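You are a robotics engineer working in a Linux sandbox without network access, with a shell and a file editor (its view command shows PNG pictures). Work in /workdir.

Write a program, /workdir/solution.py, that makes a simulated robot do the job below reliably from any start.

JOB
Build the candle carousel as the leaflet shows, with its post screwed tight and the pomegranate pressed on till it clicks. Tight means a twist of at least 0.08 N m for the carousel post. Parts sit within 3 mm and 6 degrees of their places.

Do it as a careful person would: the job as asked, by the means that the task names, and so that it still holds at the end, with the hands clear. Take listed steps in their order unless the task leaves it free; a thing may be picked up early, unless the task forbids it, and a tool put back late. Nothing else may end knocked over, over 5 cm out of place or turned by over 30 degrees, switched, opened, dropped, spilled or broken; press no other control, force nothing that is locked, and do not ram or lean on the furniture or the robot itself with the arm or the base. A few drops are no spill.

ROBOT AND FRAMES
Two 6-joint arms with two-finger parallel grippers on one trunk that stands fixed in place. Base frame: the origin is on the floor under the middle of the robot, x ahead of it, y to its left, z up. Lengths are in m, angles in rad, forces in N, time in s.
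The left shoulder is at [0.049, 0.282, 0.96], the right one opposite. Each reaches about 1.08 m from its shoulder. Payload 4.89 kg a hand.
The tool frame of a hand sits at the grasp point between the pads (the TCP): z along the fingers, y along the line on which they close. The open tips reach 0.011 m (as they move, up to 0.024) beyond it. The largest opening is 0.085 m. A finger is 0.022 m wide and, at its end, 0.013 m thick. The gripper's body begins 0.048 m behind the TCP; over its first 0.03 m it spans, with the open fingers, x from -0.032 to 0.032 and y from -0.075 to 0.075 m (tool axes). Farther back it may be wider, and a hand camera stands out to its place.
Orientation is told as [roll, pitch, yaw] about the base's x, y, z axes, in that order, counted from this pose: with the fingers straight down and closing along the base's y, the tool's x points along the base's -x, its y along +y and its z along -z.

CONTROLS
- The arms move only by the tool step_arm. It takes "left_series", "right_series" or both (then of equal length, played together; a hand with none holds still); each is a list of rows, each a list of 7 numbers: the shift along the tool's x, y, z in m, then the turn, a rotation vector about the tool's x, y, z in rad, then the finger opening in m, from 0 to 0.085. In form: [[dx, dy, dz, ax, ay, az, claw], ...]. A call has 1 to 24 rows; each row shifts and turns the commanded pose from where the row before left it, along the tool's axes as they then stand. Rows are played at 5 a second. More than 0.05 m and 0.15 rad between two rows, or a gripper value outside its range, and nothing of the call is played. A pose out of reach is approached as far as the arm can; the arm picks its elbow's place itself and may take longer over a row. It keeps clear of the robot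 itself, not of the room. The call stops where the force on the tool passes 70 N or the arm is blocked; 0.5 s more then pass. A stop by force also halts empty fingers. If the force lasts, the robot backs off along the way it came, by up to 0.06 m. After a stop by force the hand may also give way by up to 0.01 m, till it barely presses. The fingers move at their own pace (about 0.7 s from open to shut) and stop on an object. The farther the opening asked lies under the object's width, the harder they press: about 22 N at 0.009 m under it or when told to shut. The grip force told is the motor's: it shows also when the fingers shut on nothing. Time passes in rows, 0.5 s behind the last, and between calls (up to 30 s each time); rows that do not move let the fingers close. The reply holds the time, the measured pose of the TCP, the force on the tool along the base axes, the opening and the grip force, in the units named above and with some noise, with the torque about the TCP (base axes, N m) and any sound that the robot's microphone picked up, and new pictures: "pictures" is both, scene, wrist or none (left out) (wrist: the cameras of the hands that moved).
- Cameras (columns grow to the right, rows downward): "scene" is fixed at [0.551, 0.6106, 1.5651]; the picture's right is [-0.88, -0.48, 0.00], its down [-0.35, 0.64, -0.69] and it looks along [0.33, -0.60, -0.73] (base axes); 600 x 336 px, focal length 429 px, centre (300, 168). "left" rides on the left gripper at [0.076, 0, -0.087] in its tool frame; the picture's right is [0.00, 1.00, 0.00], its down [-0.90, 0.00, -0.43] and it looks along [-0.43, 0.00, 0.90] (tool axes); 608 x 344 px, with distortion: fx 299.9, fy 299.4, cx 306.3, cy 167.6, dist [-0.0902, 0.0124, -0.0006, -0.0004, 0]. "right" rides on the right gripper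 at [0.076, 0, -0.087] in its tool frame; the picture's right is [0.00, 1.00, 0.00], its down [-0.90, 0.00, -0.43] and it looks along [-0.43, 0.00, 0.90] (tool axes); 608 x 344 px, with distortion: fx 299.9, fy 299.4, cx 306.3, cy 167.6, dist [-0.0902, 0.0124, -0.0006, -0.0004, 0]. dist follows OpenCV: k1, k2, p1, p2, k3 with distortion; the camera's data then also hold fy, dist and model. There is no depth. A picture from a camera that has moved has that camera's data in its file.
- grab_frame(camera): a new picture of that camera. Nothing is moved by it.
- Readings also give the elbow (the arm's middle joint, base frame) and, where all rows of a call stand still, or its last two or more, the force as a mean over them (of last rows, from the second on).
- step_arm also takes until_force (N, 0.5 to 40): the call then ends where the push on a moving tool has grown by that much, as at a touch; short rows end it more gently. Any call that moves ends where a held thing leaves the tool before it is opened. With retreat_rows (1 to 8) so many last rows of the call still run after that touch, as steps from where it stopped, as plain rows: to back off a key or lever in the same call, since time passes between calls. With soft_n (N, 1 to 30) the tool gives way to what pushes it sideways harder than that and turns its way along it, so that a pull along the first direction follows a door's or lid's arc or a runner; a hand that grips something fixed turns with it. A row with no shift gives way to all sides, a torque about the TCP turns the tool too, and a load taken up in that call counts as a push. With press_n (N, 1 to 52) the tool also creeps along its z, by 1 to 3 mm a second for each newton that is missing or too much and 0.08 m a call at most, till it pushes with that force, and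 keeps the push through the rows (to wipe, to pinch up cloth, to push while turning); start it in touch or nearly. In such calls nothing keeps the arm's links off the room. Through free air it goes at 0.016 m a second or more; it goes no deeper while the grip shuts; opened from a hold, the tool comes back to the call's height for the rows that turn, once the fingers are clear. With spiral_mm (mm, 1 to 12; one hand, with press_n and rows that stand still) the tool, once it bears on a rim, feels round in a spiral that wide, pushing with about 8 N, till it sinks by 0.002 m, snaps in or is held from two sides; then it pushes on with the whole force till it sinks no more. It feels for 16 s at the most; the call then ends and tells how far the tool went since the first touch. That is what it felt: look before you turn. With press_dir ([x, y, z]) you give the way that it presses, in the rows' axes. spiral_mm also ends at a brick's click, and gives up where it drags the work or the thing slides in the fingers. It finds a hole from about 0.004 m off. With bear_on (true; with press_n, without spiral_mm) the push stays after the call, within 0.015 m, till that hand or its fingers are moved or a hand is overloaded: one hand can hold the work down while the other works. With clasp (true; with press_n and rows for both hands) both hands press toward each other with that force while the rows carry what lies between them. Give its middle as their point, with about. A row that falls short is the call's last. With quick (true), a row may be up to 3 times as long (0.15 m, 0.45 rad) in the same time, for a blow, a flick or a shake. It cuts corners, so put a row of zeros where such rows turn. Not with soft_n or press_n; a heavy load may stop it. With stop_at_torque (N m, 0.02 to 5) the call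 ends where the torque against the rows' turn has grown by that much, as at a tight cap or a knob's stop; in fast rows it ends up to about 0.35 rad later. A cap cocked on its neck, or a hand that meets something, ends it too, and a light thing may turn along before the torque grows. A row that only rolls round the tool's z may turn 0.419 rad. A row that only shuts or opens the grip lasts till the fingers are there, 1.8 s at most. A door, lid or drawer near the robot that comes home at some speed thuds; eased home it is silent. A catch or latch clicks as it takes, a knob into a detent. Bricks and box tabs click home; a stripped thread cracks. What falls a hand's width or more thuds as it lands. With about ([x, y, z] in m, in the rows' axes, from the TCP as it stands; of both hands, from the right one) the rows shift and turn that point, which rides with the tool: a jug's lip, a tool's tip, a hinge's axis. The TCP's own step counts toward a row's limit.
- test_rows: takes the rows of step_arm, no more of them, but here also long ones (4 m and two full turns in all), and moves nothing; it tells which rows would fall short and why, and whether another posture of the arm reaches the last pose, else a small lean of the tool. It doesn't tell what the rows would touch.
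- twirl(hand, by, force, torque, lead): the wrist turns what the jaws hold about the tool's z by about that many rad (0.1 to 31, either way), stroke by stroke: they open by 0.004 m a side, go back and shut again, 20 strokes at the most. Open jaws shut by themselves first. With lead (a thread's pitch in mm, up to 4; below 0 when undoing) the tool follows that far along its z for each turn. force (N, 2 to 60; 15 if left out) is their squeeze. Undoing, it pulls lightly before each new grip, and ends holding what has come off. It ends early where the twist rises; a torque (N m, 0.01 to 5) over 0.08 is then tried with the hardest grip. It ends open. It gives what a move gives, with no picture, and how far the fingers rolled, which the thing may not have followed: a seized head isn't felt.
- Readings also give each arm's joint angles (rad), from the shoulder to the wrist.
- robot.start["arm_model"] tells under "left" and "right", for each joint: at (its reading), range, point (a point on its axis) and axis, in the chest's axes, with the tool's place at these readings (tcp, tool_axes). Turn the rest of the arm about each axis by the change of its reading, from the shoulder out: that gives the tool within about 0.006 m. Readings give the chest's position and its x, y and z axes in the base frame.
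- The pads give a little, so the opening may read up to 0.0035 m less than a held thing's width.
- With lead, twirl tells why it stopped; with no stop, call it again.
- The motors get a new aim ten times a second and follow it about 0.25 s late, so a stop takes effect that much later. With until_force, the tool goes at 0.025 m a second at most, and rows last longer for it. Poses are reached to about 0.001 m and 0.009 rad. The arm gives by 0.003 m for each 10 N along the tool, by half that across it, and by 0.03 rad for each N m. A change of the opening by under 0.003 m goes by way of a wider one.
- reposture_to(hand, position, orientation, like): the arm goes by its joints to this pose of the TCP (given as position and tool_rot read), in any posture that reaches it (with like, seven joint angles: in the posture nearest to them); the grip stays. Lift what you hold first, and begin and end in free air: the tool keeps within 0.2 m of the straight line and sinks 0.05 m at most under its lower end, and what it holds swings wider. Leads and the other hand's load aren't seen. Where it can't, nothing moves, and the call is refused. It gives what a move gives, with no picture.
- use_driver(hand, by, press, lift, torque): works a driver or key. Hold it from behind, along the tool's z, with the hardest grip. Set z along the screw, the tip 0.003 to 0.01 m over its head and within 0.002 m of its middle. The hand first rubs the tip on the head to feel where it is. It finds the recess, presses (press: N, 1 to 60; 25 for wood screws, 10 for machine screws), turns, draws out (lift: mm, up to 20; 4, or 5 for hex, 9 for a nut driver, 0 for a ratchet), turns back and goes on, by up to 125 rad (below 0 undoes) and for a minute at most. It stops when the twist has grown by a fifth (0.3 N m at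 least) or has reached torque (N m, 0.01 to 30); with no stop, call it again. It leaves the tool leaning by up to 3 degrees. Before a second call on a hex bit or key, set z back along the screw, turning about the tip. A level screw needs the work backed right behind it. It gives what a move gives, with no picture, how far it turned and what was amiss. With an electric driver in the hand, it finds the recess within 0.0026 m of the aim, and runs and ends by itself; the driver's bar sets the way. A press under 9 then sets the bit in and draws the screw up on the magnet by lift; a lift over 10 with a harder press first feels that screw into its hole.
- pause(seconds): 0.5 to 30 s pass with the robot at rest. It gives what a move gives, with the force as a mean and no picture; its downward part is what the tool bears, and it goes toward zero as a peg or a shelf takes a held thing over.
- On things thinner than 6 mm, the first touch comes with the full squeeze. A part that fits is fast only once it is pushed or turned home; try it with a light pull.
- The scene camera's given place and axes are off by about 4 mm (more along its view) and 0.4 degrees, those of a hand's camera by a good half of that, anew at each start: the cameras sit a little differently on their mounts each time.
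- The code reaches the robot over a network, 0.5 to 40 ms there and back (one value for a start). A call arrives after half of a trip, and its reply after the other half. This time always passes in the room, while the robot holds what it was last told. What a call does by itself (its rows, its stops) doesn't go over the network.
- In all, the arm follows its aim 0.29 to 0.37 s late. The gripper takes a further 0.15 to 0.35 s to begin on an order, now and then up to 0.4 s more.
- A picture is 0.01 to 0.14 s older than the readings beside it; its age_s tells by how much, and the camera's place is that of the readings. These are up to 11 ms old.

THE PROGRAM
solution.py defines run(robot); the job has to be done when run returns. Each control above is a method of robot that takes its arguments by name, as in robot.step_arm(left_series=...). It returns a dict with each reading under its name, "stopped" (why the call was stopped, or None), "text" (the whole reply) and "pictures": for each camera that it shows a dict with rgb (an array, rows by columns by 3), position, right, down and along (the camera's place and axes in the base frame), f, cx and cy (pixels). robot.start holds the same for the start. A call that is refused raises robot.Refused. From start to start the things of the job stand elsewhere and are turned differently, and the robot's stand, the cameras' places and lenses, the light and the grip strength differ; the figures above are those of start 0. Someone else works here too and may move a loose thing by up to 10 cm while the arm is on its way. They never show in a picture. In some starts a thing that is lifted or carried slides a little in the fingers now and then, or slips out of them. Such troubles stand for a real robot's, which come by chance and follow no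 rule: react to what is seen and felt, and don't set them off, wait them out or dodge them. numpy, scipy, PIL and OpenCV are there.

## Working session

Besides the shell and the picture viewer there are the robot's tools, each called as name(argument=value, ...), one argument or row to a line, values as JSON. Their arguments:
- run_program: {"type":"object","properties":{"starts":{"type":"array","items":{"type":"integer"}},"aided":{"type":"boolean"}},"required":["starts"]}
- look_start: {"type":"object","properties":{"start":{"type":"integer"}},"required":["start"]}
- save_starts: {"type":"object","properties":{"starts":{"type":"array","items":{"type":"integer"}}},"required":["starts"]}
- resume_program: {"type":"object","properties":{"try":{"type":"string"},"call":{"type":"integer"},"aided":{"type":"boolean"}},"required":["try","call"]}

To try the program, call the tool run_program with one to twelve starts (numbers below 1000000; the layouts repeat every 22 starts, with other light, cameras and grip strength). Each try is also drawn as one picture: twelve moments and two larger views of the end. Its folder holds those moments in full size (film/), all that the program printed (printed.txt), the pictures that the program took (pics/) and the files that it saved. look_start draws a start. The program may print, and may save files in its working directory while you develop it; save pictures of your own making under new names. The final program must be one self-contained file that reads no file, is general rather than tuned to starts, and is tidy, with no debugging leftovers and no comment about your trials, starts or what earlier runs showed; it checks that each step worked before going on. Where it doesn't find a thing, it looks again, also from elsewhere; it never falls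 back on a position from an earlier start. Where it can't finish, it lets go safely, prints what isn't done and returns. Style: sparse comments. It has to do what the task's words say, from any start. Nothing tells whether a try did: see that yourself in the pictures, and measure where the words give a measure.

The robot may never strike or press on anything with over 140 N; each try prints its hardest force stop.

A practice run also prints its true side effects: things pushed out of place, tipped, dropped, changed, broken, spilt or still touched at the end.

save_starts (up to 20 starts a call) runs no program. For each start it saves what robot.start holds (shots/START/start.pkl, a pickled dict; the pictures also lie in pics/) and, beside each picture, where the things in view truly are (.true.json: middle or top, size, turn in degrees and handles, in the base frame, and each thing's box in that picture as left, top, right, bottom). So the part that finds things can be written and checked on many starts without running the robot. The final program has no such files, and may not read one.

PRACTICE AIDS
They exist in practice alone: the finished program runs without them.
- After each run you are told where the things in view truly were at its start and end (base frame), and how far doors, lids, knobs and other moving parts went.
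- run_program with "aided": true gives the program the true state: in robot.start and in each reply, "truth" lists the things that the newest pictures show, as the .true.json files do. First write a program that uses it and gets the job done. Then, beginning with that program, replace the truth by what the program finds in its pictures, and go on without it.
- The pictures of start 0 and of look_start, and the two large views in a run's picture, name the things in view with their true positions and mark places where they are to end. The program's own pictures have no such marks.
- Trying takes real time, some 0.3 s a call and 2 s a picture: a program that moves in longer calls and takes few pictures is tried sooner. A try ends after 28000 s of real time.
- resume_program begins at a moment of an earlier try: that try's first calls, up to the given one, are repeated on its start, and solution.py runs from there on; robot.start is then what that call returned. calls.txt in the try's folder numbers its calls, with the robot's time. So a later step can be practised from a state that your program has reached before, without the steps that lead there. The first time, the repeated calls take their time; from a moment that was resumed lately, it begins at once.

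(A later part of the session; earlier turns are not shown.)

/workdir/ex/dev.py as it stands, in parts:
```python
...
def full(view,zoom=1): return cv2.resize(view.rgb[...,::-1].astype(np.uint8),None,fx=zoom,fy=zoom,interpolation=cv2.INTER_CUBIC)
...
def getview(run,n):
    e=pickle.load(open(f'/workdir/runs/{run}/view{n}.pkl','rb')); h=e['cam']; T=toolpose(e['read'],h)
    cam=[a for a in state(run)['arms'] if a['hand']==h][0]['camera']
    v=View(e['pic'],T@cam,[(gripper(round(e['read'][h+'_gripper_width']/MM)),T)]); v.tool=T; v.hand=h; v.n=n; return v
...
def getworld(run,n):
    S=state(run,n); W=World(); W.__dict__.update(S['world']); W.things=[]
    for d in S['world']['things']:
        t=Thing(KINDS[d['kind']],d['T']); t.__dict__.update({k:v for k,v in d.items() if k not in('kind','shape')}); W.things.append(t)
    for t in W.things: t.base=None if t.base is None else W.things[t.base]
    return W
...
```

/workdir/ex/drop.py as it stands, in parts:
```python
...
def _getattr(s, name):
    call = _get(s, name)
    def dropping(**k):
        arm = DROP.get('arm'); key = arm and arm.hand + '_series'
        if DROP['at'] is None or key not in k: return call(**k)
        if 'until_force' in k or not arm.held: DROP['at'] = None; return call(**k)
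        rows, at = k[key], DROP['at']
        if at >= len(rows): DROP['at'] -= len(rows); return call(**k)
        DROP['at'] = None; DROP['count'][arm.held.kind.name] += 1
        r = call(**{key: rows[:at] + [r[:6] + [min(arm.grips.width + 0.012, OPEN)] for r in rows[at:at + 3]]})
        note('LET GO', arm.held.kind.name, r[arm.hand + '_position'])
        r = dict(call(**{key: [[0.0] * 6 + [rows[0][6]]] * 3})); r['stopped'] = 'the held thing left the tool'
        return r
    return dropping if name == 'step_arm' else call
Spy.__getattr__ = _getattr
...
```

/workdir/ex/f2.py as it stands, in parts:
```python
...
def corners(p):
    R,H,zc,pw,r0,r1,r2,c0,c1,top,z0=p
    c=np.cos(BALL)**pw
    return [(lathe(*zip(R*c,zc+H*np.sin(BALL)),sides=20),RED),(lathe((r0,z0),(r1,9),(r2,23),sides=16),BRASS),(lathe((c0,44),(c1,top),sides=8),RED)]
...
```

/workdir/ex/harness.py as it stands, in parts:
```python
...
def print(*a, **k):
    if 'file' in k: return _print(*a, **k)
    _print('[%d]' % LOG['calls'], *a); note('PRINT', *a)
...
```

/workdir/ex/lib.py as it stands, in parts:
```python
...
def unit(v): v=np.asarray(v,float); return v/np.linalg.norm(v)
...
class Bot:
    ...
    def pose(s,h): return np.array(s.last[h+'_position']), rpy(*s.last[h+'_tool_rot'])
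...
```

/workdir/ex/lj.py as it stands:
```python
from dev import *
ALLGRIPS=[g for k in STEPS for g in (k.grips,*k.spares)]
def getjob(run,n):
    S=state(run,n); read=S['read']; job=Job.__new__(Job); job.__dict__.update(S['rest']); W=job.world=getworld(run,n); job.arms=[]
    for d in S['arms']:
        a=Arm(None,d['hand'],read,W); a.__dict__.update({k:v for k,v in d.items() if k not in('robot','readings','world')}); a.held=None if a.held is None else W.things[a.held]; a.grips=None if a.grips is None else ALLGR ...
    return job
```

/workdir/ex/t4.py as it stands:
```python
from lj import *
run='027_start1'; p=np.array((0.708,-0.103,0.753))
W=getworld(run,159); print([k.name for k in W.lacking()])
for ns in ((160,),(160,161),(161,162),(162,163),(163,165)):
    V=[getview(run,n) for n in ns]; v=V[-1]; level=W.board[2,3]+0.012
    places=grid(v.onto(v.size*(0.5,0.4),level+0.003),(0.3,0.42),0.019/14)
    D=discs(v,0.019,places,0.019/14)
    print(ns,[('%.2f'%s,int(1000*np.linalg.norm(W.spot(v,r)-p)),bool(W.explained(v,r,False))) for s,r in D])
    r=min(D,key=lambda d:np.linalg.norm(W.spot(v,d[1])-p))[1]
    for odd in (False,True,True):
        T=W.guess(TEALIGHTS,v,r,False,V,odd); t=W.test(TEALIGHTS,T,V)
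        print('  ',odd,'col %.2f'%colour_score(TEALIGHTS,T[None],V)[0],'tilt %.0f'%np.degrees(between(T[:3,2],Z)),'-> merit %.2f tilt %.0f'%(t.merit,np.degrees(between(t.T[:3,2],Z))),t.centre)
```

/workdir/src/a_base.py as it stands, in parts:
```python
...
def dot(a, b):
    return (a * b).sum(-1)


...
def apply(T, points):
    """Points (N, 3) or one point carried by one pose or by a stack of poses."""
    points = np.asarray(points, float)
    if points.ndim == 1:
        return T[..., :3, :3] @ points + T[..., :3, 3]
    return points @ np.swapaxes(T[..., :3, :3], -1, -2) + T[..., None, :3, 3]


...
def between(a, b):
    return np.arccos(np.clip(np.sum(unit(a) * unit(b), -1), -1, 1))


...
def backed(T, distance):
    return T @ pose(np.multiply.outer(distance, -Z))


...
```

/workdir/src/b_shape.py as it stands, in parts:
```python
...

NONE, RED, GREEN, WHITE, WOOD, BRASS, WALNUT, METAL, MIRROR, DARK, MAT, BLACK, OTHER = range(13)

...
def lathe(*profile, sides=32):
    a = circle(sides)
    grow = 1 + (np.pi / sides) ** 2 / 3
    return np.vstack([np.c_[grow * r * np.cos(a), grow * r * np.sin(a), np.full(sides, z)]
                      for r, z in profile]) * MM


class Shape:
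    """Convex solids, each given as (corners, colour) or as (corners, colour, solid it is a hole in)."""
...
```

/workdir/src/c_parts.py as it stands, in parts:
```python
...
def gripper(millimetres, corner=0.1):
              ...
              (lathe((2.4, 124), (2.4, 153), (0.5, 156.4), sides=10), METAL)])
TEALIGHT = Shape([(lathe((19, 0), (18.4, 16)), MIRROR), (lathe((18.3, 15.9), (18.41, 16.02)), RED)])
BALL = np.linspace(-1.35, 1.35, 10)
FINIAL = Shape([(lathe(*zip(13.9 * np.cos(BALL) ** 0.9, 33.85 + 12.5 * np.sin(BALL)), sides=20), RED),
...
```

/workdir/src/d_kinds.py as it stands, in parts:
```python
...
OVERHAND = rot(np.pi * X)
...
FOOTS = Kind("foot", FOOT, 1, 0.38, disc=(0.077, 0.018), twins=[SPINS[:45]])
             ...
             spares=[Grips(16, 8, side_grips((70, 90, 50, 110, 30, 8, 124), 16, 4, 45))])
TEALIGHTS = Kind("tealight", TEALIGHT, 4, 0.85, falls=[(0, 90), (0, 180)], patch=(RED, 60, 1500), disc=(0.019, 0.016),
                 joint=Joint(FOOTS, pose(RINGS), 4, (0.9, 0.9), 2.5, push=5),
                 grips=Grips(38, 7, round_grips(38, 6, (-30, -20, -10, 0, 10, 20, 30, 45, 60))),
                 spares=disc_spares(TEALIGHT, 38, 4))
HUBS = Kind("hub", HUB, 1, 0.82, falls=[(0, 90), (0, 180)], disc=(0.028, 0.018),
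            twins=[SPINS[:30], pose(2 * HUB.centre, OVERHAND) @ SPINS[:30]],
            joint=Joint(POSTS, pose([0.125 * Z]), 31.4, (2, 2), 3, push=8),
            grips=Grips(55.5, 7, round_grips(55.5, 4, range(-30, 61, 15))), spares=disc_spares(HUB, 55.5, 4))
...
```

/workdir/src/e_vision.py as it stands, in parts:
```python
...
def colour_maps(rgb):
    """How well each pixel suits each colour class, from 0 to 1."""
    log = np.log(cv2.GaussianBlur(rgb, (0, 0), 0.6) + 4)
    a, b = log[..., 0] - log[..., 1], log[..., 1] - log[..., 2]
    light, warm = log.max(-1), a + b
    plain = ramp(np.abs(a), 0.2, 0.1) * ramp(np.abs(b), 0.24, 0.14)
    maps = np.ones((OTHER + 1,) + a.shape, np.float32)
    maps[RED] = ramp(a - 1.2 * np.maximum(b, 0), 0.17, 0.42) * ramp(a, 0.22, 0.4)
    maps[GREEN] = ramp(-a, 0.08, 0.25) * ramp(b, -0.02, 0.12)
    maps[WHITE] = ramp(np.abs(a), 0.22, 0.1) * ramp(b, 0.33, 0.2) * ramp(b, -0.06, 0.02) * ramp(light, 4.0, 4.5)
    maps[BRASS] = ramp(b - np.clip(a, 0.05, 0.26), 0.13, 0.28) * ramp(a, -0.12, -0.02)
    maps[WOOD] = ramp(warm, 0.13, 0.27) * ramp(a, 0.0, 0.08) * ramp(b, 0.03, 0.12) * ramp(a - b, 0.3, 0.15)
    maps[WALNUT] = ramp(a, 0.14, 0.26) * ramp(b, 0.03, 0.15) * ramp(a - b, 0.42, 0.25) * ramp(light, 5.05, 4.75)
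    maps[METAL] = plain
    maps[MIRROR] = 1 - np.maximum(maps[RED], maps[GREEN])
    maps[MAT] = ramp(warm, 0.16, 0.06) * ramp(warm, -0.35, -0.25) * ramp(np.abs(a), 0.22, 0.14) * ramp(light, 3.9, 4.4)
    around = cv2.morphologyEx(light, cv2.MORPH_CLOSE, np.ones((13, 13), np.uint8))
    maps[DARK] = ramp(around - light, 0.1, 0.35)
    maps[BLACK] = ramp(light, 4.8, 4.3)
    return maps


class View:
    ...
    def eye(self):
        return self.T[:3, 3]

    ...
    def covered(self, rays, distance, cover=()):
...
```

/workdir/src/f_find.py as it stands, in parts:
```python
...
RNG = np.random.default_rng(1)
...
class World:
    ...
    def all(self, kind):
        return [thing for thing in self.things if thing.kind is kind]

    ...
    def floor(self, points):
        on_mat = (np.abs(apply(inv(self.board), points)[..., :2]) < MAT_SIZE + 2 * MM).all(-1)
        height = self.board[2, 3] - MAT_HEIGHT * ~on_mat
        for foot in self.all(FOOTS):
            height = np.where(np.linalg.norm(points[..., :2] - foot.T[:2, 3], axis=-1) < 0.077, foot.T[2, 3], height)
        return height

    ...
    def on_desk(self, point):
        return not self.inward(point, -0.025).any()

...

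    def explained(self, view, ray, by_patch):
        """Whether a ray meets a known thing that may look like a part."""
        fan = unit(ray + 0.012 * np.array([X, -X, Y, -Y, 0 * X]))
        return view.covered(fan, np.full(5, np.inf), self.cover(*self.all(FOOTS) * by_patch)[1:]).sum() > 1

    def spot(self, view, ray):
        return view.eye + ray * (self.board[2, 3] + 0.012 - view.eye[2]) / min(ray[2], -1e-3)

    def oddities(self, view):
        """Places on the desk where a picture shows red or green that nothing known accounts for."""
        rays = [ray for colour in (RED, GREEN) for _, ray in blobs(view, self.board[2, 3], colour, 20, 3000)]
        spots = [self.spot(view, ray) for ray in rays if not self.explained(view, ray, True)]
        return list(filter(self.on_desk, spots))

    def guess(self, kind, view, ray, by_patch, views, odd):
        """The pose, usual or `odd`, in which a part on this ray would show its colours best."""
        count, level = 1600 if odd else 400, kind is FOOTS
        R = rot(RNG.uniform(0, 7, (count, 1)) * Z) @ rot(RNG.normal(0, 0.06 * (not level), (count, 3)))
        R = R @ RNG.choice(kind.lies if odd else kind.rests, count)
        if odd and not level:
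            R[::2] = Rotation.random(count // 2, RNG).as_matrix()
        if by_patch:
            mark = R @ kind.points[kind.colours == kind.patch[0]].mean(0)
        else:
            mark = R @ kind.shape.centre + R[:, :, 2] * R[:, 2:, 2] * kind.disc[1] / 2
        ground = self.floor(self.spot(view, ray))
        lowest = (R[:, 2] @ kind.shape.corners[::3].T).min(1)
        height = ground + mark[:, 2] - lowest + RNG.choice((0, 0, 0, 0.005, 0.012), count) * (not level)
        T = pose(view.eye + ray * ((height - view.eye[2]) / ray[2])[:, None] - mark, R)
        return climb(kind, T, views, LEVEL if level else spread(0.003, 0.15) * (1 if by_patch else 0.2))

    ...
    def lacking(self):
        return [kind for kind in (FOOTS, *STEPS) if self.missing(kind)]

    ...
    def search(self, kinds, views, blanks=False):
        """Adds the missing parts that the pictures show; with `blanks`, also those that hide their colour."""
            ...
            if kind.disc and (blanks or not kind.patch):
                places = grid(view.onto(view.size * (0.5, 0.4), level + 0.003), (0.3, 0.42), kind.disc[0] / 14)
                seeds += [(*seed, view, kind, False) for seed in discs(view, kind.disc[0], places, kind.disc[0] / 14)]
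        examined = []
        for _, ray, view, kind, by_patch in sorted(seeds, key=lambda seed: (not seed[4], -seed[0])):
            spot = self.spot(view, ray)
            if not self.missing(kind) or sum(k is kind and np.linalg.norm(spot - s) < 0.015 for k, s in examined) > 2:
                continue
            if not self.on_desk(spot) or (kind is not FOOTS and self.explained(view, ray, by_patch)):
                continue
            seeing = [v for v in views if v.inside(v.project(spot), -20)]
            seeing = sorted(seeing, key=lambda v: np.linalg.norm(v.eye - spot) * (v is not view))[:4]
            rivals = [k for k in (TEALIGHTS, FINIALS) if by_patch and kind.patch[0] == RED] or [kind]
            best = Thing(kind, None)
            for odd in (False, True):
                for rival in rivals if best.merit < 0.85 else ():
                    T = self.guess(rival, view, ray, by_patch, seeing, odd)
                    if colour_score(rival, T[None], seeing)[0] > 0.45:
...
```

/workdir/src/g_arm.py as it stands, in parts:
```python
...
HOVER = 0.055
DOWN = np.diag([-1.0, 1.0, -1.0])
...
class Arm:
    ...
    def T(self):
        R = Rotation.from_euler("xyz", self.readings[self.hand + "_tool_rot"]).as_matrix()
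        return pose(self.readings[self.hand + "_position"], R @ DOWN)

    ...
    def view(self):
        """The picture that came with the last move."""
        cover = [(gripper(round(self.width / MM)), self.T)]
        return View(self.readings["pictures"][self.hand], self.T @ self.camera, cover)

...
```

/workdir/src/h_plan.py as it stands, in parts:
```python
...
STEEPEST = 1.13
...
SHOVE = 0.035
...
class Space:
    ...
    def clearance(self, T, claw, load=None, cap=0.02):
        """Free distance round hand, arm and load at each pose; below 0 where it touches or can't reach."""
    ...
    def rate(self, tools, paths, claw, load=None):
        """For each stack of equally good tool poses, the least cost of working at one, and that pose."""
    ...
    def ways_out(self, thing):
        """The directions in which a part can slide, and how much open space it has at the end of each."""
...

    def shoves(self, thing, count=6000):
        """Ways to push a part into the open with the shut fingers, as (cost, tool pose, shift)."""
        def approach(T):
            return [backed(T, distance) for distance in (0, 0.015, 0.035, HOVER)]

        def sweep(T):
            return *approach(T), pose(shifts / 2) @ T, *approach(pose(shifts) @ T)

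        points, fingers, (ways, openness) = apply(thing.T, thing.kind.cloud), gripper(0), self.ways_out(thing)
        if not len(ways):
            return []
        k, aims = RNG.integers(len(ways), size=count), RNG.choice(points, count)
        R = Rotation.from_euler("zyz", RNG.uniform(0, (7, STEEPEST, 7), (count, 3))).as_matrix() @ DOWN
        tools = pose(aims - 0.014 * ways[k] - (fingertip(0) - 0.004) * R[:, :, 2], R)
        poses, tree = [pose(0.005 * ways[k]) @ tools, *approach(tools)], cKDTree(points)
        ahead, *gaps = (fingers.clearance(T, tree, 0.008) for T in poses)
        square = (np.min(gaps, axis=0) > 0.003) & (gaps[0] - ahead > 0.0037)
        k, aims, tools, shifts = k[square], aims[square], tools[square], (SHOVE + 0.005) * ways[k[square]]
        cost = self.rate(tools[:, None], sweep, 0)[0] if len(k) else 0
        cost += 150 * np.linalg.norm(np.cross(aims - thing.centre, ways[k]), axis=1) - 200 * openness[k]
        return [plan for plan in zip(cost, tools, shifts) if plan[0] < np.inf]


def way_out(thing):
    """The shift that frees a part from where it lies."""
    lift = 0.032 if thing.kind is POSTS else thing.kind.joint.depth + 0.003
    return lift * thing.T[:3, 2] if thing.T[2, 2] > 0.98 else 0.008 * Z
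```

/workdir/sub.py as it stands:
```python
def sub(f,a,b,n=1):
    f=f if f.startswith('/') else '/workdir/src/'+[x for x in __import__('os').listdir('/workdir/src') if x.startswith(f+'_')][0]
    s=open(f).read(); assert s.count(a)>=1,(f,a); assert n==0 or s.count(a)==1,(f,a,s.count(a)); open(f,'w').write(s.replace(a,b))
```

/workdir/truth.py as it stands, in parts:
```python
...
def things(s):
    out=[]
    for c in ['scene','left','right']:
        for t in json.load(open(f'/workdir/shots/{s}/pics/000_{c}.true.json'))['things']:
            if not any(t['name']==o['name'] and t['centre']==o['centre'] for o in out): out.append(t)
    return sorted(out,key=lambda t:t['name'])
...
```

```bash
cd /workdir; python - <<'E'
from sub import sub
sub('b','METAL, MIRROR, DARK, MAT, BLACK, OTHER = range(13)','METAL, MIRROR, TIN, DARK, MAT, BLACK, OTHER = range(14)')
sub('c','''TEALIGHT = Shape([(lathe((19, 0), (18.4, 16)), MIRROR), (lathe((18.3, 15.9), (18.41, 16.02)), RED)])
''','''TEALIGHT = Shape([(lathe((19, 0), (18.4, 16)), MIRROR), (lathe((18.3, 15.9), (18.41, 16.02)), RED),
                  (lathe((18.5, -0.02), (18.4, 0.1)), TIN)])
''')
sub('e','''    maps[MIRROR] = 1 -''','''    maps[MIRROR] = maps[TIN] = 1 -''')
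sub('d','falls=[(0, 90), (0, 180)], patch=(RED, 60, 1500)','falls=[(0, 90), (0, 157)], patch=(RED, 60, 1500)')
sub('f','''    def explained(self, view, ray, by_patch):
        """Whether a ray meets a known thing that may look like a part."""
        fan = unit(ray + 0.012 * np.array([X, -X, Y, -Y, 0 * X]))
        return view.covered(fan, np.full(5, np.inf), self.cover(*self.all(FOOTS) * by_patch)[1:]).sum() > 1
''','''    def explained(self, view, ray, unlike):
        """Whether a ray meets a known thing, other than of the kinds that are `unlike` what is sought."""
        fan = unit(ray + 0.012 * np.array([X, -X, Y, -Y, 0 * X]))
        cover = [(thing.shape, thing.T) for thing in self.things if thing.kind not in unlike]
        return view.covered(fan, np.full(5, np.inf), cover).sum() > 1
''')
sub('f','if not self.explained(view, ray, True)]','if not self.explained(view, ray, [FOOTS])]')
sub('f','''            if not self.on_desk(spot) or (kind is not FOOTS and self.explained(view, ray, by_patch)):
''','''            unlike = [FOOTS, TEALIGHTS] if kind is HUBS else [FOOTS] * by_patch
            if not self.on_desk(spot) or (kind is not FOOTS and self.explained(view, ray, unlike)):
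''')
sub('f','''        count, level = 1600 if odd else 400, kind is FOOTS
''','''        count, level, ground = 1600 if odd else 400, kind is FOOTS, self.floor(self.spot(view, ray))
        if kind is TEALIGHTS and not by_patch:
            return pose(view.eye + ray * (ground + 0.022 - view.eye[2]) / ray[2], OVERHAND)
''')
sub('f','''        ground = self.floor(self.spot(view, ray))
''','')
sub('f','RNG.choice((0, 0, 0, 0.005, 0.012), count)','RNG.choice((0, 0, 0, 0, 0.005, 0.012, 0.016), count)')
s=open('src/h_plan.py').read()
a=s.index('    def shoves('); b=s.index('def way_out')
new='''    def shoves(self, thing):
        """Ways to push a part into the open with the shut fingers, as (cost, tool pose, shift)."""
        def approach(T):
            return [backed(T, distance) for distance in (0, 0.015, 0.035, HOVER)]

        def sweep(T):
            return *approach(T), pose(shifts / 2) @ T, *approach(pose(shifts) @ T)

        points, fingers, (ways, openness) = apply(thing.T, thing.kind.cloud), gripper(0), self.ways_out(thing)
        behind, tree = points[:, None] - 0.006 * ways - 0.002 * Z, cKDTree(points)
        # The fingers must meet a steep face or a raised edge; up a slope they would only pin the part.
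        square = np.argwhere((tree.query(behind)[0] > 0.005) & (behind[..., 2] > points[:, 2].min() + 0.004))
        if not len(square):
            return []
        n, k = RNG.choice(square, 800).T
        R = Rotation.from_euler("zyz", RNG.uniform(0, (7, STEEPEST, 7), (len(k), 3))).as_matrix() @ DOWN
        tips = apply(pose(R=R), fingers.corners[fingers.corners[:, 2] > 0.02])
        leading = tips[np.arange(len(k)), dot(tips, ways[k, None] - Z).argmax(1)]
        tools, shifts = pose(behind[n, k] - 0.002 * Z - leading, R), (SHOVE + 0.006) * ways[k]
        cost = 150 * np.linalg.norm(np.cross(points[n] - thing.centre, ways[k]), axis=1) - 200 * openness[k]
        cost += self.rate(tools[:, None], sweep, 0)[0]
        return [(c, T, shift) for c, T, shift in zip(cost, tools, shifts)
                if c < np.inf and fingers.clearance(np.array(approach(T)), tree, 0.004).min() > 0.003]


'''
open('src/h_plan.py','w').write(s[:a]+new+s[b:])
E
cd ex; sed -i 's/W.explained(v,r,False)/W.explained(v,r,[])/; s/for odd in (False,True,True)/for odd in (False,)/' t4.py
(timeout 280 python mcs.py vane:33,45,64,103,83,87,108,173,61 > /tmp/a.txt 2>&1 &  (timeout 100 python t4.py;  timeout 180 python mcs.py pomegranate:18,24,62,70 tealight:1,53  026_start3:127) > /tmp/b.txt 2>&1; wait); cat /tmp/a.txt /tmp/b.txt
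```

```text
vane 33 (n9 tip23 lean26 dir0 3s) direct
vane 45 (n31 tip10 lean24 dir0 3s) spare
vane 64 (n6 tip42 lean23 dir-120 6s) spare
vane 103 STUCK
vane 83 (n15 tip10 lean57 dir150 3s) spare
vane 87 (n85 tip11 lean7 dir-30 3s) spare
vane 108 (n64 tip11 lean0 dir-15 5s) spare
vane 173 (n2 tip21 lean44 dir0 3s) direct
vane 61 (n11 tip24 lean21 dir75 2s) (n19 tip9 lean21 dir-150 2s) (n26 tip30 lean43 dir45 2s) (n20 tip28 lean22 dir75 2s) NONE
['tealight']
(160,) [('0.81', 100, True), ('0.77', 185, True), ('0.74', 115, True), ('0.60', 3, False), ('0.46', 176, True), ('0.36', 113, False), ('0.34', 220, True), ('0.32', 306, True)]
   False col 0.94 tilt 180 -> merit 0.97 tilt 157 [ 0.709 -0.103  0.753]
(160, 161) [('0.88', 176, True), ('0.87', 119, True), ('0.83', 102, True), ('0.43', 208, False), ('0.42', 8, False), ('0.41', 293, False), ('0.40', 9, False), ('0.37', 241, False)]
   False col 0.97 tilt 180 -> merit 0.20 tilt 157 [ 0.696 -0.1    0.753]
(161, 162) [('0.86', 175, True), ('0.84', 102, True), ('0.84', 129, True), ('0.72', 3, False), ('0.50', 329, True), ('0.49', 321, True), ('0.43', 235, False), ('0.41', 298, True)]
   False col 0.97 tilt 180 -> merit 0.84 tilt 157 [ 0.709 -0.103  0.753]
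(162, 163) [('0.75', 98, True), ('0.74', 131, True), ('0.71', 170, True), ('0.63', 183, True), ('0.42', 3, False), ('0.37', 299, True), ('0.37', 312, False), ('0.36', 376, True)]
   False col 0.97 tilt 180 -> merit 0.59 tilt 157 [ 0.711 -0.107  0.753]
(163, 165) [('0.87', 121, True), ('0.85', 107, True), ('0.82', 191, True), ('0.81', 181, True), ('0.56', 2, False), ('0.46', 208, True), ('0.45', 112, False), ('0.44', 55, False)]
   False col 0.97 tilt 180 -> merit 0.92 tilt 157 [ 0.71  -0.103  0.753]
pomegranate 18 (n2 tip18 lean40 dir15 3s) spare
pomegranate 24 (n4 tip12 lean19 dir15 3s) (n16 tip7 lean16 dir15 2s) direct
pomegranate 62 (n3 tip12 lean52 dir-60 4s) direct
pomegranate 70 STUCK
tealight 1 (n22 tip11 lean21 dir150 5s) spare
tealight 53 (n32 tip9 lean8 dir75 3s) (n4 tip22 lean57 dir30 3s) spare
026_start3 [0.787 0.179 0.747] (n13 tip11 lean4 dir180 4s) STUCK
026_start3 [0.74  0.174 0.747] STUCK
```

```bash
cd /workdir; python - <<'E'
from sub import sub
sub('h','RNG.choice(square, 800)','RNG.choice(square, 2000)')
E
for r in $(ls runs | grep -E '^0(1[5-9]|2[0-3])_'); do [ -f runs/$r/notes.txt ] || continue; for n in $(grep -h "slipped out" runs/$r/notes.txt | sed 's/^\[\([0-9]*\)\].*/\1/'); do echo "$r $(grep -h "^\[$n\] PRINT.*slipped" runs/$r/notes.txt | cut -d' ' -f4) | $(awk -v n=$n '$1>=n-3 && $1<=n-1' runs/$r/moves.txt | sed "s/step_arm //; s/{[^}]*} //; s/ F \[[^]]*\]//; s/stopped in row/ROW/; s/(.*//; s/right/R/; s/left/L/; s/\(\.[0-9][0-9]\)[0-9]*/\1/g; s/ w [0-9.]*//" | tr '\n' '|')"; done; done | cut -c1-210
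cd ex; cat > t5.py <<'E'
# phantoms: search for a tealight and a hub that aren't there
from lj import *
run=sys.argv[1]; lo,hi=int(sys.argv[2]),int(sys.argv[3]); V=[]; N=0; t0=time.time()
W=getworld(run,lo); print([k.name for k in W.lacking()])
TEALIGHTS.count=5
for n in range(lo,hi):
    if not os.path.exists(f'/workdir/runs/{run}/view{n}.pkl'): continue
    V=V[-1:]+[getview(run,n)]; k=len(W.things); N+=1
    for kinds in ([TEALIGHTS],[HUBS]): W.search(kinds,V,True)
    for t in W.things[k:]: print(n,t.kind.name,t.centre,'merit %.2f tilt %.0f'%(t.merit,np.degrees(between(t.T[:3,2],Z))),flush=True)
    del W.things[k:]
print(N,'views %.1f s each'%((time.time()-t0)/N))
E
(timeout 400 python t5.py 027_start7 223 262 > /tmp/a.txt 2>&1 & timeout 400 python t5.py 027_start5 183 211 > /tmp/b.txt 2>&1; wait); cat /tmp/a.txt /tmp/b.txt
```

```text
017_start16 vane | 212 R 4 t 610.3 [0.75, -0.40, 0.77] |213 R 2 t 611.8 [0.75, -0.40, 0.77] |214 R 3 t 613.0 [0.75, -0.40, 0.78] |
018_start2 tealight | 124 L 4 t 362.0 [0.68, -0.00, 0.79] |125 L 6 t 363.2 [0.69, -0.00, 0.79] ROW 4 |126 L 1 t 364.1 [0.69, -0.00, 0.80] |
018_start2 vane | 238 L 2 t 606.2 [0.58, 0.16, 0.76] |239 L 3 t 607.5 [0.58, 0.16, 0.77] |240 L 2 t 608.5 [0.56, 0.17, 0.79]  heard: thud|
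019_start2 vane | 148 L 4 t 502.2 [0.58, 0.16, 0.77] |149 L 2 t 503.7 [0.58, 0.16, 0.77] |150 L 3 t 504.9 [0.58, 0.16, 0.77] |
019_start21 vane | 223 R 2 t 656.5 [0.48, 0.13, 0.78] |224 R 3 t 657.7 [0.48, 0.13, 0.79] |225 R 3 t 658.9 [0.48, 0.13, 0.82] |
019_start9 vane | 266 L 9 t 632.2 [0.69, -0.11, 0.78] |267 L 2 t 633.9 [0.69, -0.11, 0.78] |268 L 3 t 635.1 [0.69, -0.11, 0.79] |
019_start9 vane | 315 R 4 t 738.4 [0.82, -0.21, 0.78] |316 R 2 t 740.1 [0.82, -0.21, 0.78] |317 R 4 t 741.5 [0.82, -0.21, 0.80] |
020_start11 vane | 215 L 3 t 645.2 [0.89, 0.38, 0.78] |216 L 4 t 646.7 [0.89, 0.36, 0.81] |217 L 24 t 650.6 [0.85, 0.19, 0.92] ROW 16 |
020_start2 vane | 168 R 3 t 544.9 [0.90, -0.08, 0.78] |169 R 4 t 546.4 [0.90, -0.08, 0.81] |170 R 18 t 549.8 [0.83, -0.00, 0.90] ROW 13 |
021_start1 vane | 133 R 2 t 455.7 [0.70, 0.15, 0.78] |134 R 3 t 457.0 [0.70, 0.15, 0.79] |135 R 4 t 459.0 [0.70, 0.15, 0.82] ROW 4 |
021_start5 post | 13 L 9 t 55.5 [0.89, 0.03, 0.85] |14 L 2 t 57.0 [0.89, 0.03, 0.85] |15 L 9 t 59.5 [0.89, 0.03, 0.89] |
022_start16 vane | 180 L 3 t 566.6 [0.75, 0.25, 0.79] |181 L 4 t 568.1 [0.75, 0.25, 0.82] |182 L 18 t 571.8 [0.78, 0.04, 0.98] ROW 14 |
022_start16 vane | 228 L 2 t 681.0 [0.88, 0.24, 0.78] |229 L 3 t 682.2 [0.88, 0.24, 0.79] |230 L 4 t 684.2 [0.88, 0.24, 0.82] ROW 4 |
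022_start20 vane | 137 L 3 t 454.8 [0.87, 0.10, 0.79] |138 L 4 t 456.2 [0.87, 0.10, 0.82] |139 L 8 t 458.4 [0.73, 0.04, 0.96] ROW 8 |
023_start44 pomegranate | 248 L 4 t 715.4 [0.79, 0.10, 0.80] |249 L 4 t 716.8 [0.79, 0.10, 0.83] |250 L 18 t 720.3 [0.81, 0.11, 0.92] ROW 10 |
023_start47 vane | 227 R 2 t 672.7 [0.84, -0.35, 0.77] |228 R 3 t 674.0 [0.84, -0.35, 0.78] |229 R 4 t 675.4 [0.84, -0.35, 0.81] |
['hub']
Traceback (most recent call last):
  File "/workdir/ex/t5.py", line 9, in <module>
    for kinds in ([TEALIGHTS],[HUBS]): W.search(kinds,V,True)
                                       ~~~~~~~~^^^^^^^^^^^^^^
  File "/workdir/src/f_find.py", line 254, in search
    for T in self.places(kind):
             ~~~~~~~~~~~^^^^^^
  File "/workdir/src/f_find.py", line 247, in places
    seats = [base.T @ kind.joint.seats[k] for base in bases for k in self.free_seats(kind)]
                      ~~~~~~~~~~~~~~~~^^^
IndexError: index 4 is out of bounds for axis 0 with size 4
['vane']
Traceback (most recent call last):
  File "/workdir/ex/t5.py", line 9, in <module>
    for kinds in ([TEALIGHTS],[HUBS]): W.search(kinds,V,True)
                                       ~~~~~~~~^^^^^^^^^^^^^^
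  File "/workdir/src/f_find.py", line 254, in search
    for T in self.places(kind):
             ~~~~~~~~~~~^^^^^^
  File "/workdir/src/f_find.py", line 247, in places
    seats = [base.T @ kind.joint.seats[k] for base in bases for k in self.free_seats(kind)]
                      ~~~~~~~~~~~~~~~~^^^
IndexError: index 4 is out of bounds for axis 0 with size 4
```

```bash
cd /workdir; ls; cat make.sh; wc -l src/*; cat ex/t5.py
```

```text
__pycache__
ex
make.sh
mont.py
old
pics
runs
shots
solution.py
src
start0
sub.py
top.txt
truth.py
v.png
v2.png
#!/bin/bash
# make.sh [final] | make.sh dev [state.pkl] [extra.py]
cd /workdir
python - <<'P'
import glob
open('solution.py','w').write('\n\n\n'.join(open(f).read().strip('\n') for f in sorted(glob.glob('src/[a-y]_*.py')))+'\n')
P
if [ "$1" != final ]; then cat ex/harness.py >> solution.py
 if [ -n "$2" ] && [ "$2" != - ]; then echo "RESUME='$2'" >> solution.py; fi
 if [ -n "$3" ]; then cat $3 >> solution.py; fi
fi
python -m py_compile solution.py
  109 src/a_base.py
  131 src/b_shape.py
   65 src/c_parts.py
  189 src/d_kinds.py
  197 src/e_vision.py
  359 src/f_find.py
  194 src/g_arm.py
  205 src/h_plan.py
  421 src/i_job.py
 1870 total
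# phantoms: search for a tealight and a hub that aren't there
from lj import *
run=sys.argv[1]; lo,hi=int(sys.argv[2]),int(sys.argv[3]); V=[]; N=0; t0=time.time()
W=getworld(run,lo); print([k.name for k in W.lacking()])
TEALIGHTS.count=5
for n in range(lo,hi):
    if not os.path.exists(f'/workdir/runs/{run}/view{n}.pkl'): continue
    V=V[-1:]+[getview(run,n)]; k=len(W.things); N+=1
    for kinds in ([TEALIGHTS],[HUBS]): W.search(kinds,V,True)
    for t in W.things[k:]: print(n,t.kind.name,t.centre,'merit %.2f tilt %.0f'%(t.merit,np.degrees(between(t.T[:3,2],Z))),flush=True)
    del W.things[k:]
print(N,'views %.1f s each'%((time.time()-t0)/N))
```

```bash
cd /workdir; cat src/i_job.py
```

```text
# ---------------------------------------------------------------- the job

SURVEY = ((-0.07, 0.3), (0.15, 0.31), (0.15, 0.1), (-0.07, 0.1))
HOPS = ((0, 0), (0, 1), (0, -1), (1, 0), (-1, 0), (0, 2), (0, -2), (1, 1), (-1, -1), (1, -1), (-1, 1), (2, 0), (-2, 0))
TIGHT = 0.12
TRIES = 5
PATIENCE = 30
MOST_STEPS = 200


class NoWay(Trouble):
    """No free way leads there; nothing has moved."""


class Job:
    def __init__(self, robot):
        readings = dict(robot.start)
        self.world = World()
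        self.arms = [Arm(robot, hand, readings, self.world) for hand in HANDS]

    # ---- getting about

    def other(self, arm):
        return self.arms[arm is self.arms[0]]

    def space(self, arm, *without, now=False):
        other = self.other(arm)
        return Space(self.world, arm, other, other.T if now else other.rest, without)

    def way(self, arm, goals):
        space = self.space(arm, now=True)
        for margin, goal in itertools.product((0.018, 0.008, 0.003), goals):
            rows = space.route(goal, arm.claw, arm.load, margin)
            if rows:
                return rows
        raise NoWay(f"no free way for the {arm.hand} hand")

    def park(self, arm):
        if arm.busy:
            arm.go(self.way(arm, [arm.rest]))
            arm.busy = False

    def travel(self, arm, goals):
        """Goes to the first goal that can be reached and gives the picture from there."""
        self.park(self.other(arm))
        return arm.look(self.way(arm, goals))

    def inspect(self, point, distance, used=(), arms=()):
        """A picture of a point from a place not used yet, or None."""
        arms = arms or [arm for arm in self.arms if arm.held] or self.arms
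        for arm in sorted(arms, key=lambda arm: np.linalg.norm(arm.base - point) - 0.1 * arm.busy):
            sights = list(itertools.islice(self.space(arm).viewpoints(point, distance, used), 5))
            if sights:
                with contextlib.suppress(NoWay):
                    return self.travel(arm, sights)
        return None

    # ---- finding the parts

    def survey(self):
        world, views = self.world, [arm.view() for arm in self.arms]
        for arm, view in zip(self.arms, views):
            arm.calibrate([view])
        while not world.find_board(views):
            if len(views) > 4:
                raise Trouble("the mat wasn't found")
            views += [arm.look(arm.line(raised(arm.aim, 0.04) @ turn(0.15 * Y))) for arm in self.arms]
        world.find_leaflet(views)
        close = []
        for arm, first in zip(self.arms[::-1], views[1::-1]):
            own = [self.inspect(apply(world.board, (x, y * arm.side, 0)), 0.36, arms=[arm]) for x, y in SURVEY]
            own = [view for view in own if view]
            arm.calibrate([first, *own])
            close += own
        world.find_board(close or views)
        world.find_leaflet(views + close)
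        world.search_all(views + close)
        self.look_around([spot for view in close for spot in world.oddities(view)])

    def look_around(self, hints):
        """Looks for the missing parts: at the hints and at odd patches, each from two sides, then all over the desk."""
        world, views, aims = self.world, [], []
        spots = apply(world.board, grid((0.1, -0.08, 0), (0.2, 0.45), 0.17).reshape(-1, 3))
        spots += RNG.normal(0, (0.02, 0.02, 0), spots.shape)
        spots = sorted(spots, key=lambda spot: min((np.linalg.norm(spot - hint) for hint in hints), default=0))
        while spots and world.lacking() and len(aims) < 40:
            hints = [hint for hint in hints if sum(np.linalg.norm(hint - aim) < 0.04 for aim in aims) < 2]
            aims.append(hints[0] if hints else spots.pop(0))
            view = self.inspect(aims[-1], max(0.24 if hints else 0.32, 0.19 + world.unknown_height), views)
            if view:
                views.append(view)
                world.search_all(views[-2:], blanks=len(views) > 1)
                hints = world.oddities(view) + hints
        world.last_seen = None

    def find_foot(self):
        """Looks for the foot anew; what is built on it has gone along with it."""
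        world, foot = self.world, self.world.foot
        view = self.inspect(foot.centre, 0.4)
        if view and world.track(foot, [view]):
            return
        world.forget(foot)
        try:
            self.look_around([world.last_seen])
        finally:
            for found in world.all(FOOTS):
                world.things.remove(found)
                world.move(foot, min(found.T @ SPINS[::45], key=lambda T: gap(T, foot.T)[1]))
            world.things.append(foot)

    # ---- taking a part

    def options(self, thing, direct):
        """Ways to take a part, for its seat or else to lay it down better, as (cost, arm, grips, number, tool pose)."""
        kind, found = thing.kind, []
        for arm, grips in itertools.product(self.arms, [kind.grips] if direct else [kind.grips, *kind.spares]):
            cost, tools = self.space(arm, thing).rate_picks(thing, grips)
            which = np.flatnonzero(cost < np.inf)
            if not direct:
                lean = np.arccos(np.clip(-kind.rests[:, 2] @ grips.after[:, :3, 2].T, -1, 1)).min(0)
                cost += 5 * np.maximum(lean - STEEPEST, 0)
            elif len(which):
                space = self.space(arm, thing, self.world.base(kind))
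                cost[which] += space.rate_seats(kind, grips.after[which])[0].min(1)
            found += [(cost[k] + thing.tried[arm.hand, grips, k] - 0.2 * arm.busy, arm, grips, k, tools[k])
                      for k in which if cost[k] < np.inf]
        return sorted(found, key=itemgetter(0))

    def fetch(self, kind):
        """Takes a loose part, by choice the nearest to the foot; one that can't go straight to a seat is shifted."""
        loose = [thing for thing in self.world.all(kind) if not thing.base]
        pressed = kind is not FINIALS or any("snap" in arm.heard for arm in self.arms)
        if pressed and any(map(self.world.claim, loose)):
            return
        loose.sort(key=lambda thing: np.linalg.norm(thing.centre - self.world.foot.centre))
        plans = sorted(itertools.product(loose, (True, False)), key=lambda plan: plan[0].tries if plan[1] else 2.5)
        for thing, direct in plans:
            for _, arm, grips, k, tool in self.options(thing, direct)[:8]:
                try:
                    if self.take(arm, thing, grips, k, tool):
                        thing.tries = 0 if direct else TRIES
                    return
                except NoWay:
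                    thing.tried[arm.hand, grips, k] += 3
        self.shove(loose[RNG.integers(len(loose))])

    def shove(self, thing):
        """Looks closely at a part that no grip suits and, if it lies as was thought, pushes it into the open."""
        world, before, views = self.world, thing.T, []
        for _ in range(2):
            views += filter(None, [self.inspect(thing.centre, 0.22, views)])
        if views and not world.refit(thing, views) or offset(thing.kind, before, thing.T) > 0.004:
            return
        plans = [(*plan, arm) for arm in self.arms for plan in self.space(arm, thing).shoves(thing)]
        for _, tool, shift, arm in sorted(plans, key=itemgetter(0))[:8]:
            arm.claw = 0.0
            with contextlib.suppress(NoWay):
                self.travel(arm, [backed(tool, HOVER)])
                if not arm.touches(arm.line(tool, 0.005), 3):
                    arm.feel(shift, 4)
                    thing.T = pose(SHOVE * unit(shift)) @ thing.T
                world.update(arm.withdraw(), thing)
                break
        raise Trouble(f"no grip suited a {thing.kind.name}")

    def take(self, arm, thing, grips, k, tool):
        """Takes a part, unless the picture from above it shows that the plan needs making anew."""
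        arm.claw, arm.grips, name = grips.opening, grips, thing.kind.name
        if not self.world.update(self.travel(arm, [backed(tool, HOVER)]), thing):
            return False
        thing.tried[arm.hand, grips, k] += 1
        thing.tries += 1
        tool = min(spun(thing.kind, thing.T[None], 360)[0] @ grips.before[k], key=lambda T: gap(T, tool)[1])
        touched = arm.touches(arm.line(backed(tool, 0.03), 0.005), 4) or arm.settle(tool, 0.0008, -tool[:3, 2])
        if touched and gap(arm.T, tool)[0] > 0.002:
            arm.withdraw()
            raise Trouble(f"the fingers met something on their way to a {name}")
        arm.set_claw(grips.width - 0.01)
        width = arm.width
        if arm.empty() or width > grips.width + 0.005:
            arm.set_claw(grips.opening)
            arm.withdraw()
            raise Trouble(f"the fingers closed to {width / MM:.1f} mm on a {name}")
        error = inv(arm.T) @ tool
        error = pose(error[:3, 3] * (1, 0, 1), rot(rotvec(error[:3, :3]) * Y))
        arm.held, thing.held = thing, error @ inv(grips.after[k]) @ grips.before[k] @ inv(tool) @ thing.T
        if arm.feel(way_out(thing), 12):
            arm.let_go(0.006)
            raise Trouble(f"a {name} is stuck")
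        arm.go(self.space(arm).lift())
        return True

    def lay_down(self, arm):
        """Lays the held part down, if may be where it can be taken straight to its seat."""
        thing, places = arm.held, self.space(arm).resting_places()
        if not places:
            raise Trouble(f"there is no room to lay the {thing.kind.name} down")
        tool = next((tool for tool, T in places if self.options(Thing(thing.kind, T), True)), places[0][0])
        self.travel(arm, [raised(tool, 0.04)])
        arm.feel(-0.047 * Z, 2, 0.003)
        thing.tries, thing.tried = 0, collections.Counter()
        self.world.refit(thing, [arm.let_go(DROP_MARGIN)])

    # ---- putting it in its place

    def sight_load(self, arm, view, felt=False):
        """Measures how the part has slid and swung between the pads; with `felt`, its height is known from a touch."""
        thing, across = arm.held, arm.T[:3, 1]
        kind, axes = thing.kind, np.c_[np.cross(across, Z), across, Z]
        sway, sink = 0.03 if kind is FINIALS else 0.002, 0.0003 if felt else 0.004
        loose = spread((0.004, 0.0004, sink), (sway, 0.15, sway), axes)

        def attempt(start, doubt, favour, reach=np.inf):
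            T, share, count = fit(thing.shape, start, [view], (), doubt, (10, 6, 4, 2.5, 2, 2))
            return favour * share * count * np.exp(-(gap(T, start)[0] / reach) ** 2), T, share

        tried = [attempt(thing.T, loose, 1), attempt(climb(kind, thing.T[None], [view], loose), loose, 0.9)]
        if kind is not VANES:
            tried += [attempt(thing.T, spread((0.0005, 0.0004, sink), 1e-5, axes), 1.2),
                      attempt(thing.T, spread((0.002, 0.0004, 1e-5), 1e-5, axes), 1.5, np.inf if felt else 0.0025)]
        _, T, share = max(tried, key=itemgetter(0))
        if share < 0.5 * kind.par:
            raise Trouble(f"the {kind.name} isn't seen where the fingers should hold it")
        thing.T, thing.held = T, inv(arm.T) @ T
        view.block((thing.shape, T))

    def look_past(self, arm, tool, aside):
        """Pictures from both sides of a tool pose, where hand and load don't hide what lies under it."""
        views, heights = [], np.array([0.03, 0.045, 0.06, 0.09])
        for T in sorted(tool @ pose([aside * Y, -aside * Y]), key=lambda T: gap(T, arm.aim)[0]):
            goals = np.vstack([raised(P, heights) for P in blend(tool, T, (1, 0.6))])
            goals = goals[self.space(arm).clearance(goals, arm.claw, arm.load) > 0.01]
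            views.append(self.travel(arm, [*goals[:3], raised(tool, 0.03)]))
            self.sight_load(arm, views[-1])
        return views

    def deliver(self, arm):
        thing, world = arm.held, self.world
        kind, joint, base = thing.kind, thing.kind.joint, world.base(thing.kind)
        thing.tries += 1
        cost, tools = self.space(arm, base).rate_seats(kind, inv(thing.held)[None])
        if cost.min() == np.inf:
            thing.tries = TRIES
            raise Trouble(f"the {kind.name} can't be put in as it is held")
        number, tool = world.free_seats(kind)[cost.argmin()], tools[0, cost.argmin()]
        if not world.track(base, self.look_past(arm, raised(tool, joint.depth), 0.04 + 0.01 * thing.tries)):
            if thing.tries > 1:
                self.find_foot()
            raise Trouble(f"the {base.kind.name} isn't seen where it was")
        seat = base.T @ joint.seats[number]
        home = thing.tool_for(seat, tool)
        if np.greater(gap(home, tool), (0.008, 0.15)).any():
            return
        self.sight_load(arm, self.travel(arm, raised(home, joint.depth + np.array([0.03, 0.05]))))
        if not self.insert(arm, seat):
            thing.tries += 2
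            arm.go(arm.line(raised(arm.aim, 0.03)))
            raise Trouble(f"the {kind.name} didn't go in")
        thing.base, thing.seat, thing.fast, thing.tries = base, number, kind is not POSTS, 0
        self.verify(thing, arm.let_go(0.006))

    def insert(self, arm, seat):
        """Lowers the held part into its seat; if it lands on the rim, it is lifted, seen anew and tried aside."""
        thing, kind, joint, axis = arm.held, arm.held.kind, arm.held.kind.joint, seat[:3, 2]
        end, hops, arm.heard = PEG * (kind is VANES), list(HOPS), ""

        def height():
            return apply(thing.T, end)[2] - apply(seat, end)[2]

        for _ in HOPS:
            before, home = thing.held, thing.tool_for(seat, arm.aim)
            above = pose(seat[:3, :3] @ np.r_[hops.pop(0) * joint.play, joint.depth + 0.002]) @ home
            if not arm.settle(above, 0.00035, axis, apply(thing.held, end)):
                arm.feel(-0.0055 * axis, 2, 0.001)
            if height() < joint.depth - 0.0012:
                arm.feel(-(height() + 0.002 + 0.0003 * joint.push) * axis, joint.push, 0.0015)
            if "snap" in arm.heard if kind is FINIALS else height() < 0.0024 + THREAD * (kind is POSTS):
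                return True
            # The rim tells what the camera hardly can: how low the part hangs.
            excess = height() - joint.depth
            if excess > 0.008:
                break
            if excess > 0.001:
                thing.held = inv(arm.T) @ raised(thing.T, -excess)
            view = arm.look(arm.line(raised(arm.aim, 0.005 + max(-excess, 0)), 0.004))
            self.sight_load(arm, view, felt=excess > 0.001)
            if offset(kind, before, thing.held) > 0.0015:
                hops = list(HOPS)
        return False

    def verify(self, thing, view):
        """Checks that a part sits in its seat, from other places too if in doubt; if not, it counts as loose."""
        world, views = self.world, [view]
        world.move(thing, thing.seated())
        while not world.sits(thing, views[-1]):
            view = self.inspect(thing.centre, 0.2, views) if len(views) < 3 else None
            if not view:
                if max(world.exposed(thing, view) for view in views) > 0.4:
                    self.unseat(thing, views[-1])
                    raise Trouble(f"a {thing.kind.name} doesn't sit in its place")
                return
            views.append(view)

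    def unseat(self, thing, view):
        for rider in [other for other in self.world.things if other.base is thing]:
            self.unseat(rider, view)
        thing.base = thing.seat = None
        self.world.refit(thing, [view])

    def screw(self, post):
        world, foot = self.world, post.base
        arm = min(self.arms, key=lambda arm: (not arm.busy, np.linalg.norm(arm.base - foot.centre)))
        tools = pose(foot.T[:3, 3] + (0.124 + THREAD) * Z, rot(circle(24)[:, None] * Z) @ DOWN)
        tool = tools[np.abs(arm.joints(tools)[0][:, 5]).argmin()]
        arm.claw = POSTS.grips.opening
        view = self.travel(arm, [backed(tool, HOVER)])
        if not world.track(foot, [view]) or np.linalg.norm(foot.T[:2, 3] - tool[:2, 3]) > 0.006:
            self.find_foot()
            raise Trouble("the foot isn't seen where it was")
        post.tries += 1
        if post.tries > 3:
            post.tries = 0
            return self.unseat(post, view)
        tool[:2, 3] = foot.T[:2, 3]
        if arm.touches(arm.line(backed(tool, 0.03), 0.005), 4) or arm.settle(tool, 0.0004):
            arm.withdraw()
            raise Trouble("the fingers met something on their way to the post")
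        for _ in range(5):
            stopped = arm.call(arm.robot.twirl, hand=arm.hand, by=12.0, force=15.0, torque=TIGHT, lead=1.0)["stopped"]
            if stopped:
                break
        arm.aim = arm.T
        arm.set_claw(POSTS.grips.opening)
        view = arm.withdraw()
        if "torque asked for" not in (stopped or ""):
            raise Trouble(f"the post isn't tight: {stopped or 'it turns freely'}")
        world.track(foot, [view])
        post.fast = True
        self.verify(post, view)

    # ---- the whole

    def undone(self):
        return [kind for kind in STEPS if sum(bool(t.base) and t.fast for t in self.world.all(kind)) < kind.count]

    def review(self):
        """Checks all that is built against pictures from two sides."""
        views, foot = [], self.world.foot
        for point in (foot.centre + 0.14 * Z, foot.centre):
            view = self.inspect(point, 0.3, views)
            if view:
                views.append(view)
                for thing in self.world.built():
                    if self.world.exposed(thing, view) > 0.6:
                        self.verify(thing, view)

    def carry(self, arm):
        if arm.held.tries < TRIES and arm.width < arm.grips.width + 0.002:
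            self.deliver(arm)
        else:
            self.lay_down(arm)

    def step(self):
        """Does the next thing that is due; tells whether the job is done."""
        world, holding, undone = self.world, [arm for arm in self.arms if arm.held], self.undone()
        if holding:
            self.carry(holding[0])
        elif world.last_seen is not None:
            self.look_around([world.last_seen])
        elif not undone:
            self.review()
            return True
        elif world.missing(FOOTS) or world.missing(undone[0]) == len(world.free_seats(undone[0])) > 0:
            self.look_around([])
            if world.lacking():
                raise Trouble(f"no {world.lacking()[0].name} was found")
        elif world.free_seats(undone[0]):
            self.fetch(undone[0])
        else:
            self.screw(world.all(POSTS)[0])
        return False

    def build(self):
        self.survey()
        troubles = collections.Counter()
        for _ in range(MOST_STEPS):
            try:
                if self.step():
                    return
            except Trouble as trouble:
                print(trouble)
                troubles[str(trouble)] += 1
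                if sum(troubles.values()) > PATIENCE or troubles[str(trouble)] > PATIENCE / 3:
                    return

    def finish(self):
        """Lays down what the hands still hold and takes them out of the way."""
        for arm in sorted(self.arms, key=lambda arm: not arm.held):
            with contextlib.suppress(Trouble):
                if arm.held:
                    self.lay_down(arm)
            with contextlib.suppress(Trouble):
                if arm.held:
                    arm.feel(-0.4 * Z, 2)
                    arm.let_go(DROP_MARGIN)
            with contextlib.suppress(Trouble):
                if self.world.board is not None:
                    self.park(arm)


def run(robot):
    job = Job(robot)
    try:
        job.build()
    except Trouble as trouble:
        print(trouble)
    job.finish()
    undone = ", ".join(kind.name for kind in job.undone())
    print(f"Not done: {undone}." if undone else "The carousel is built.")
```

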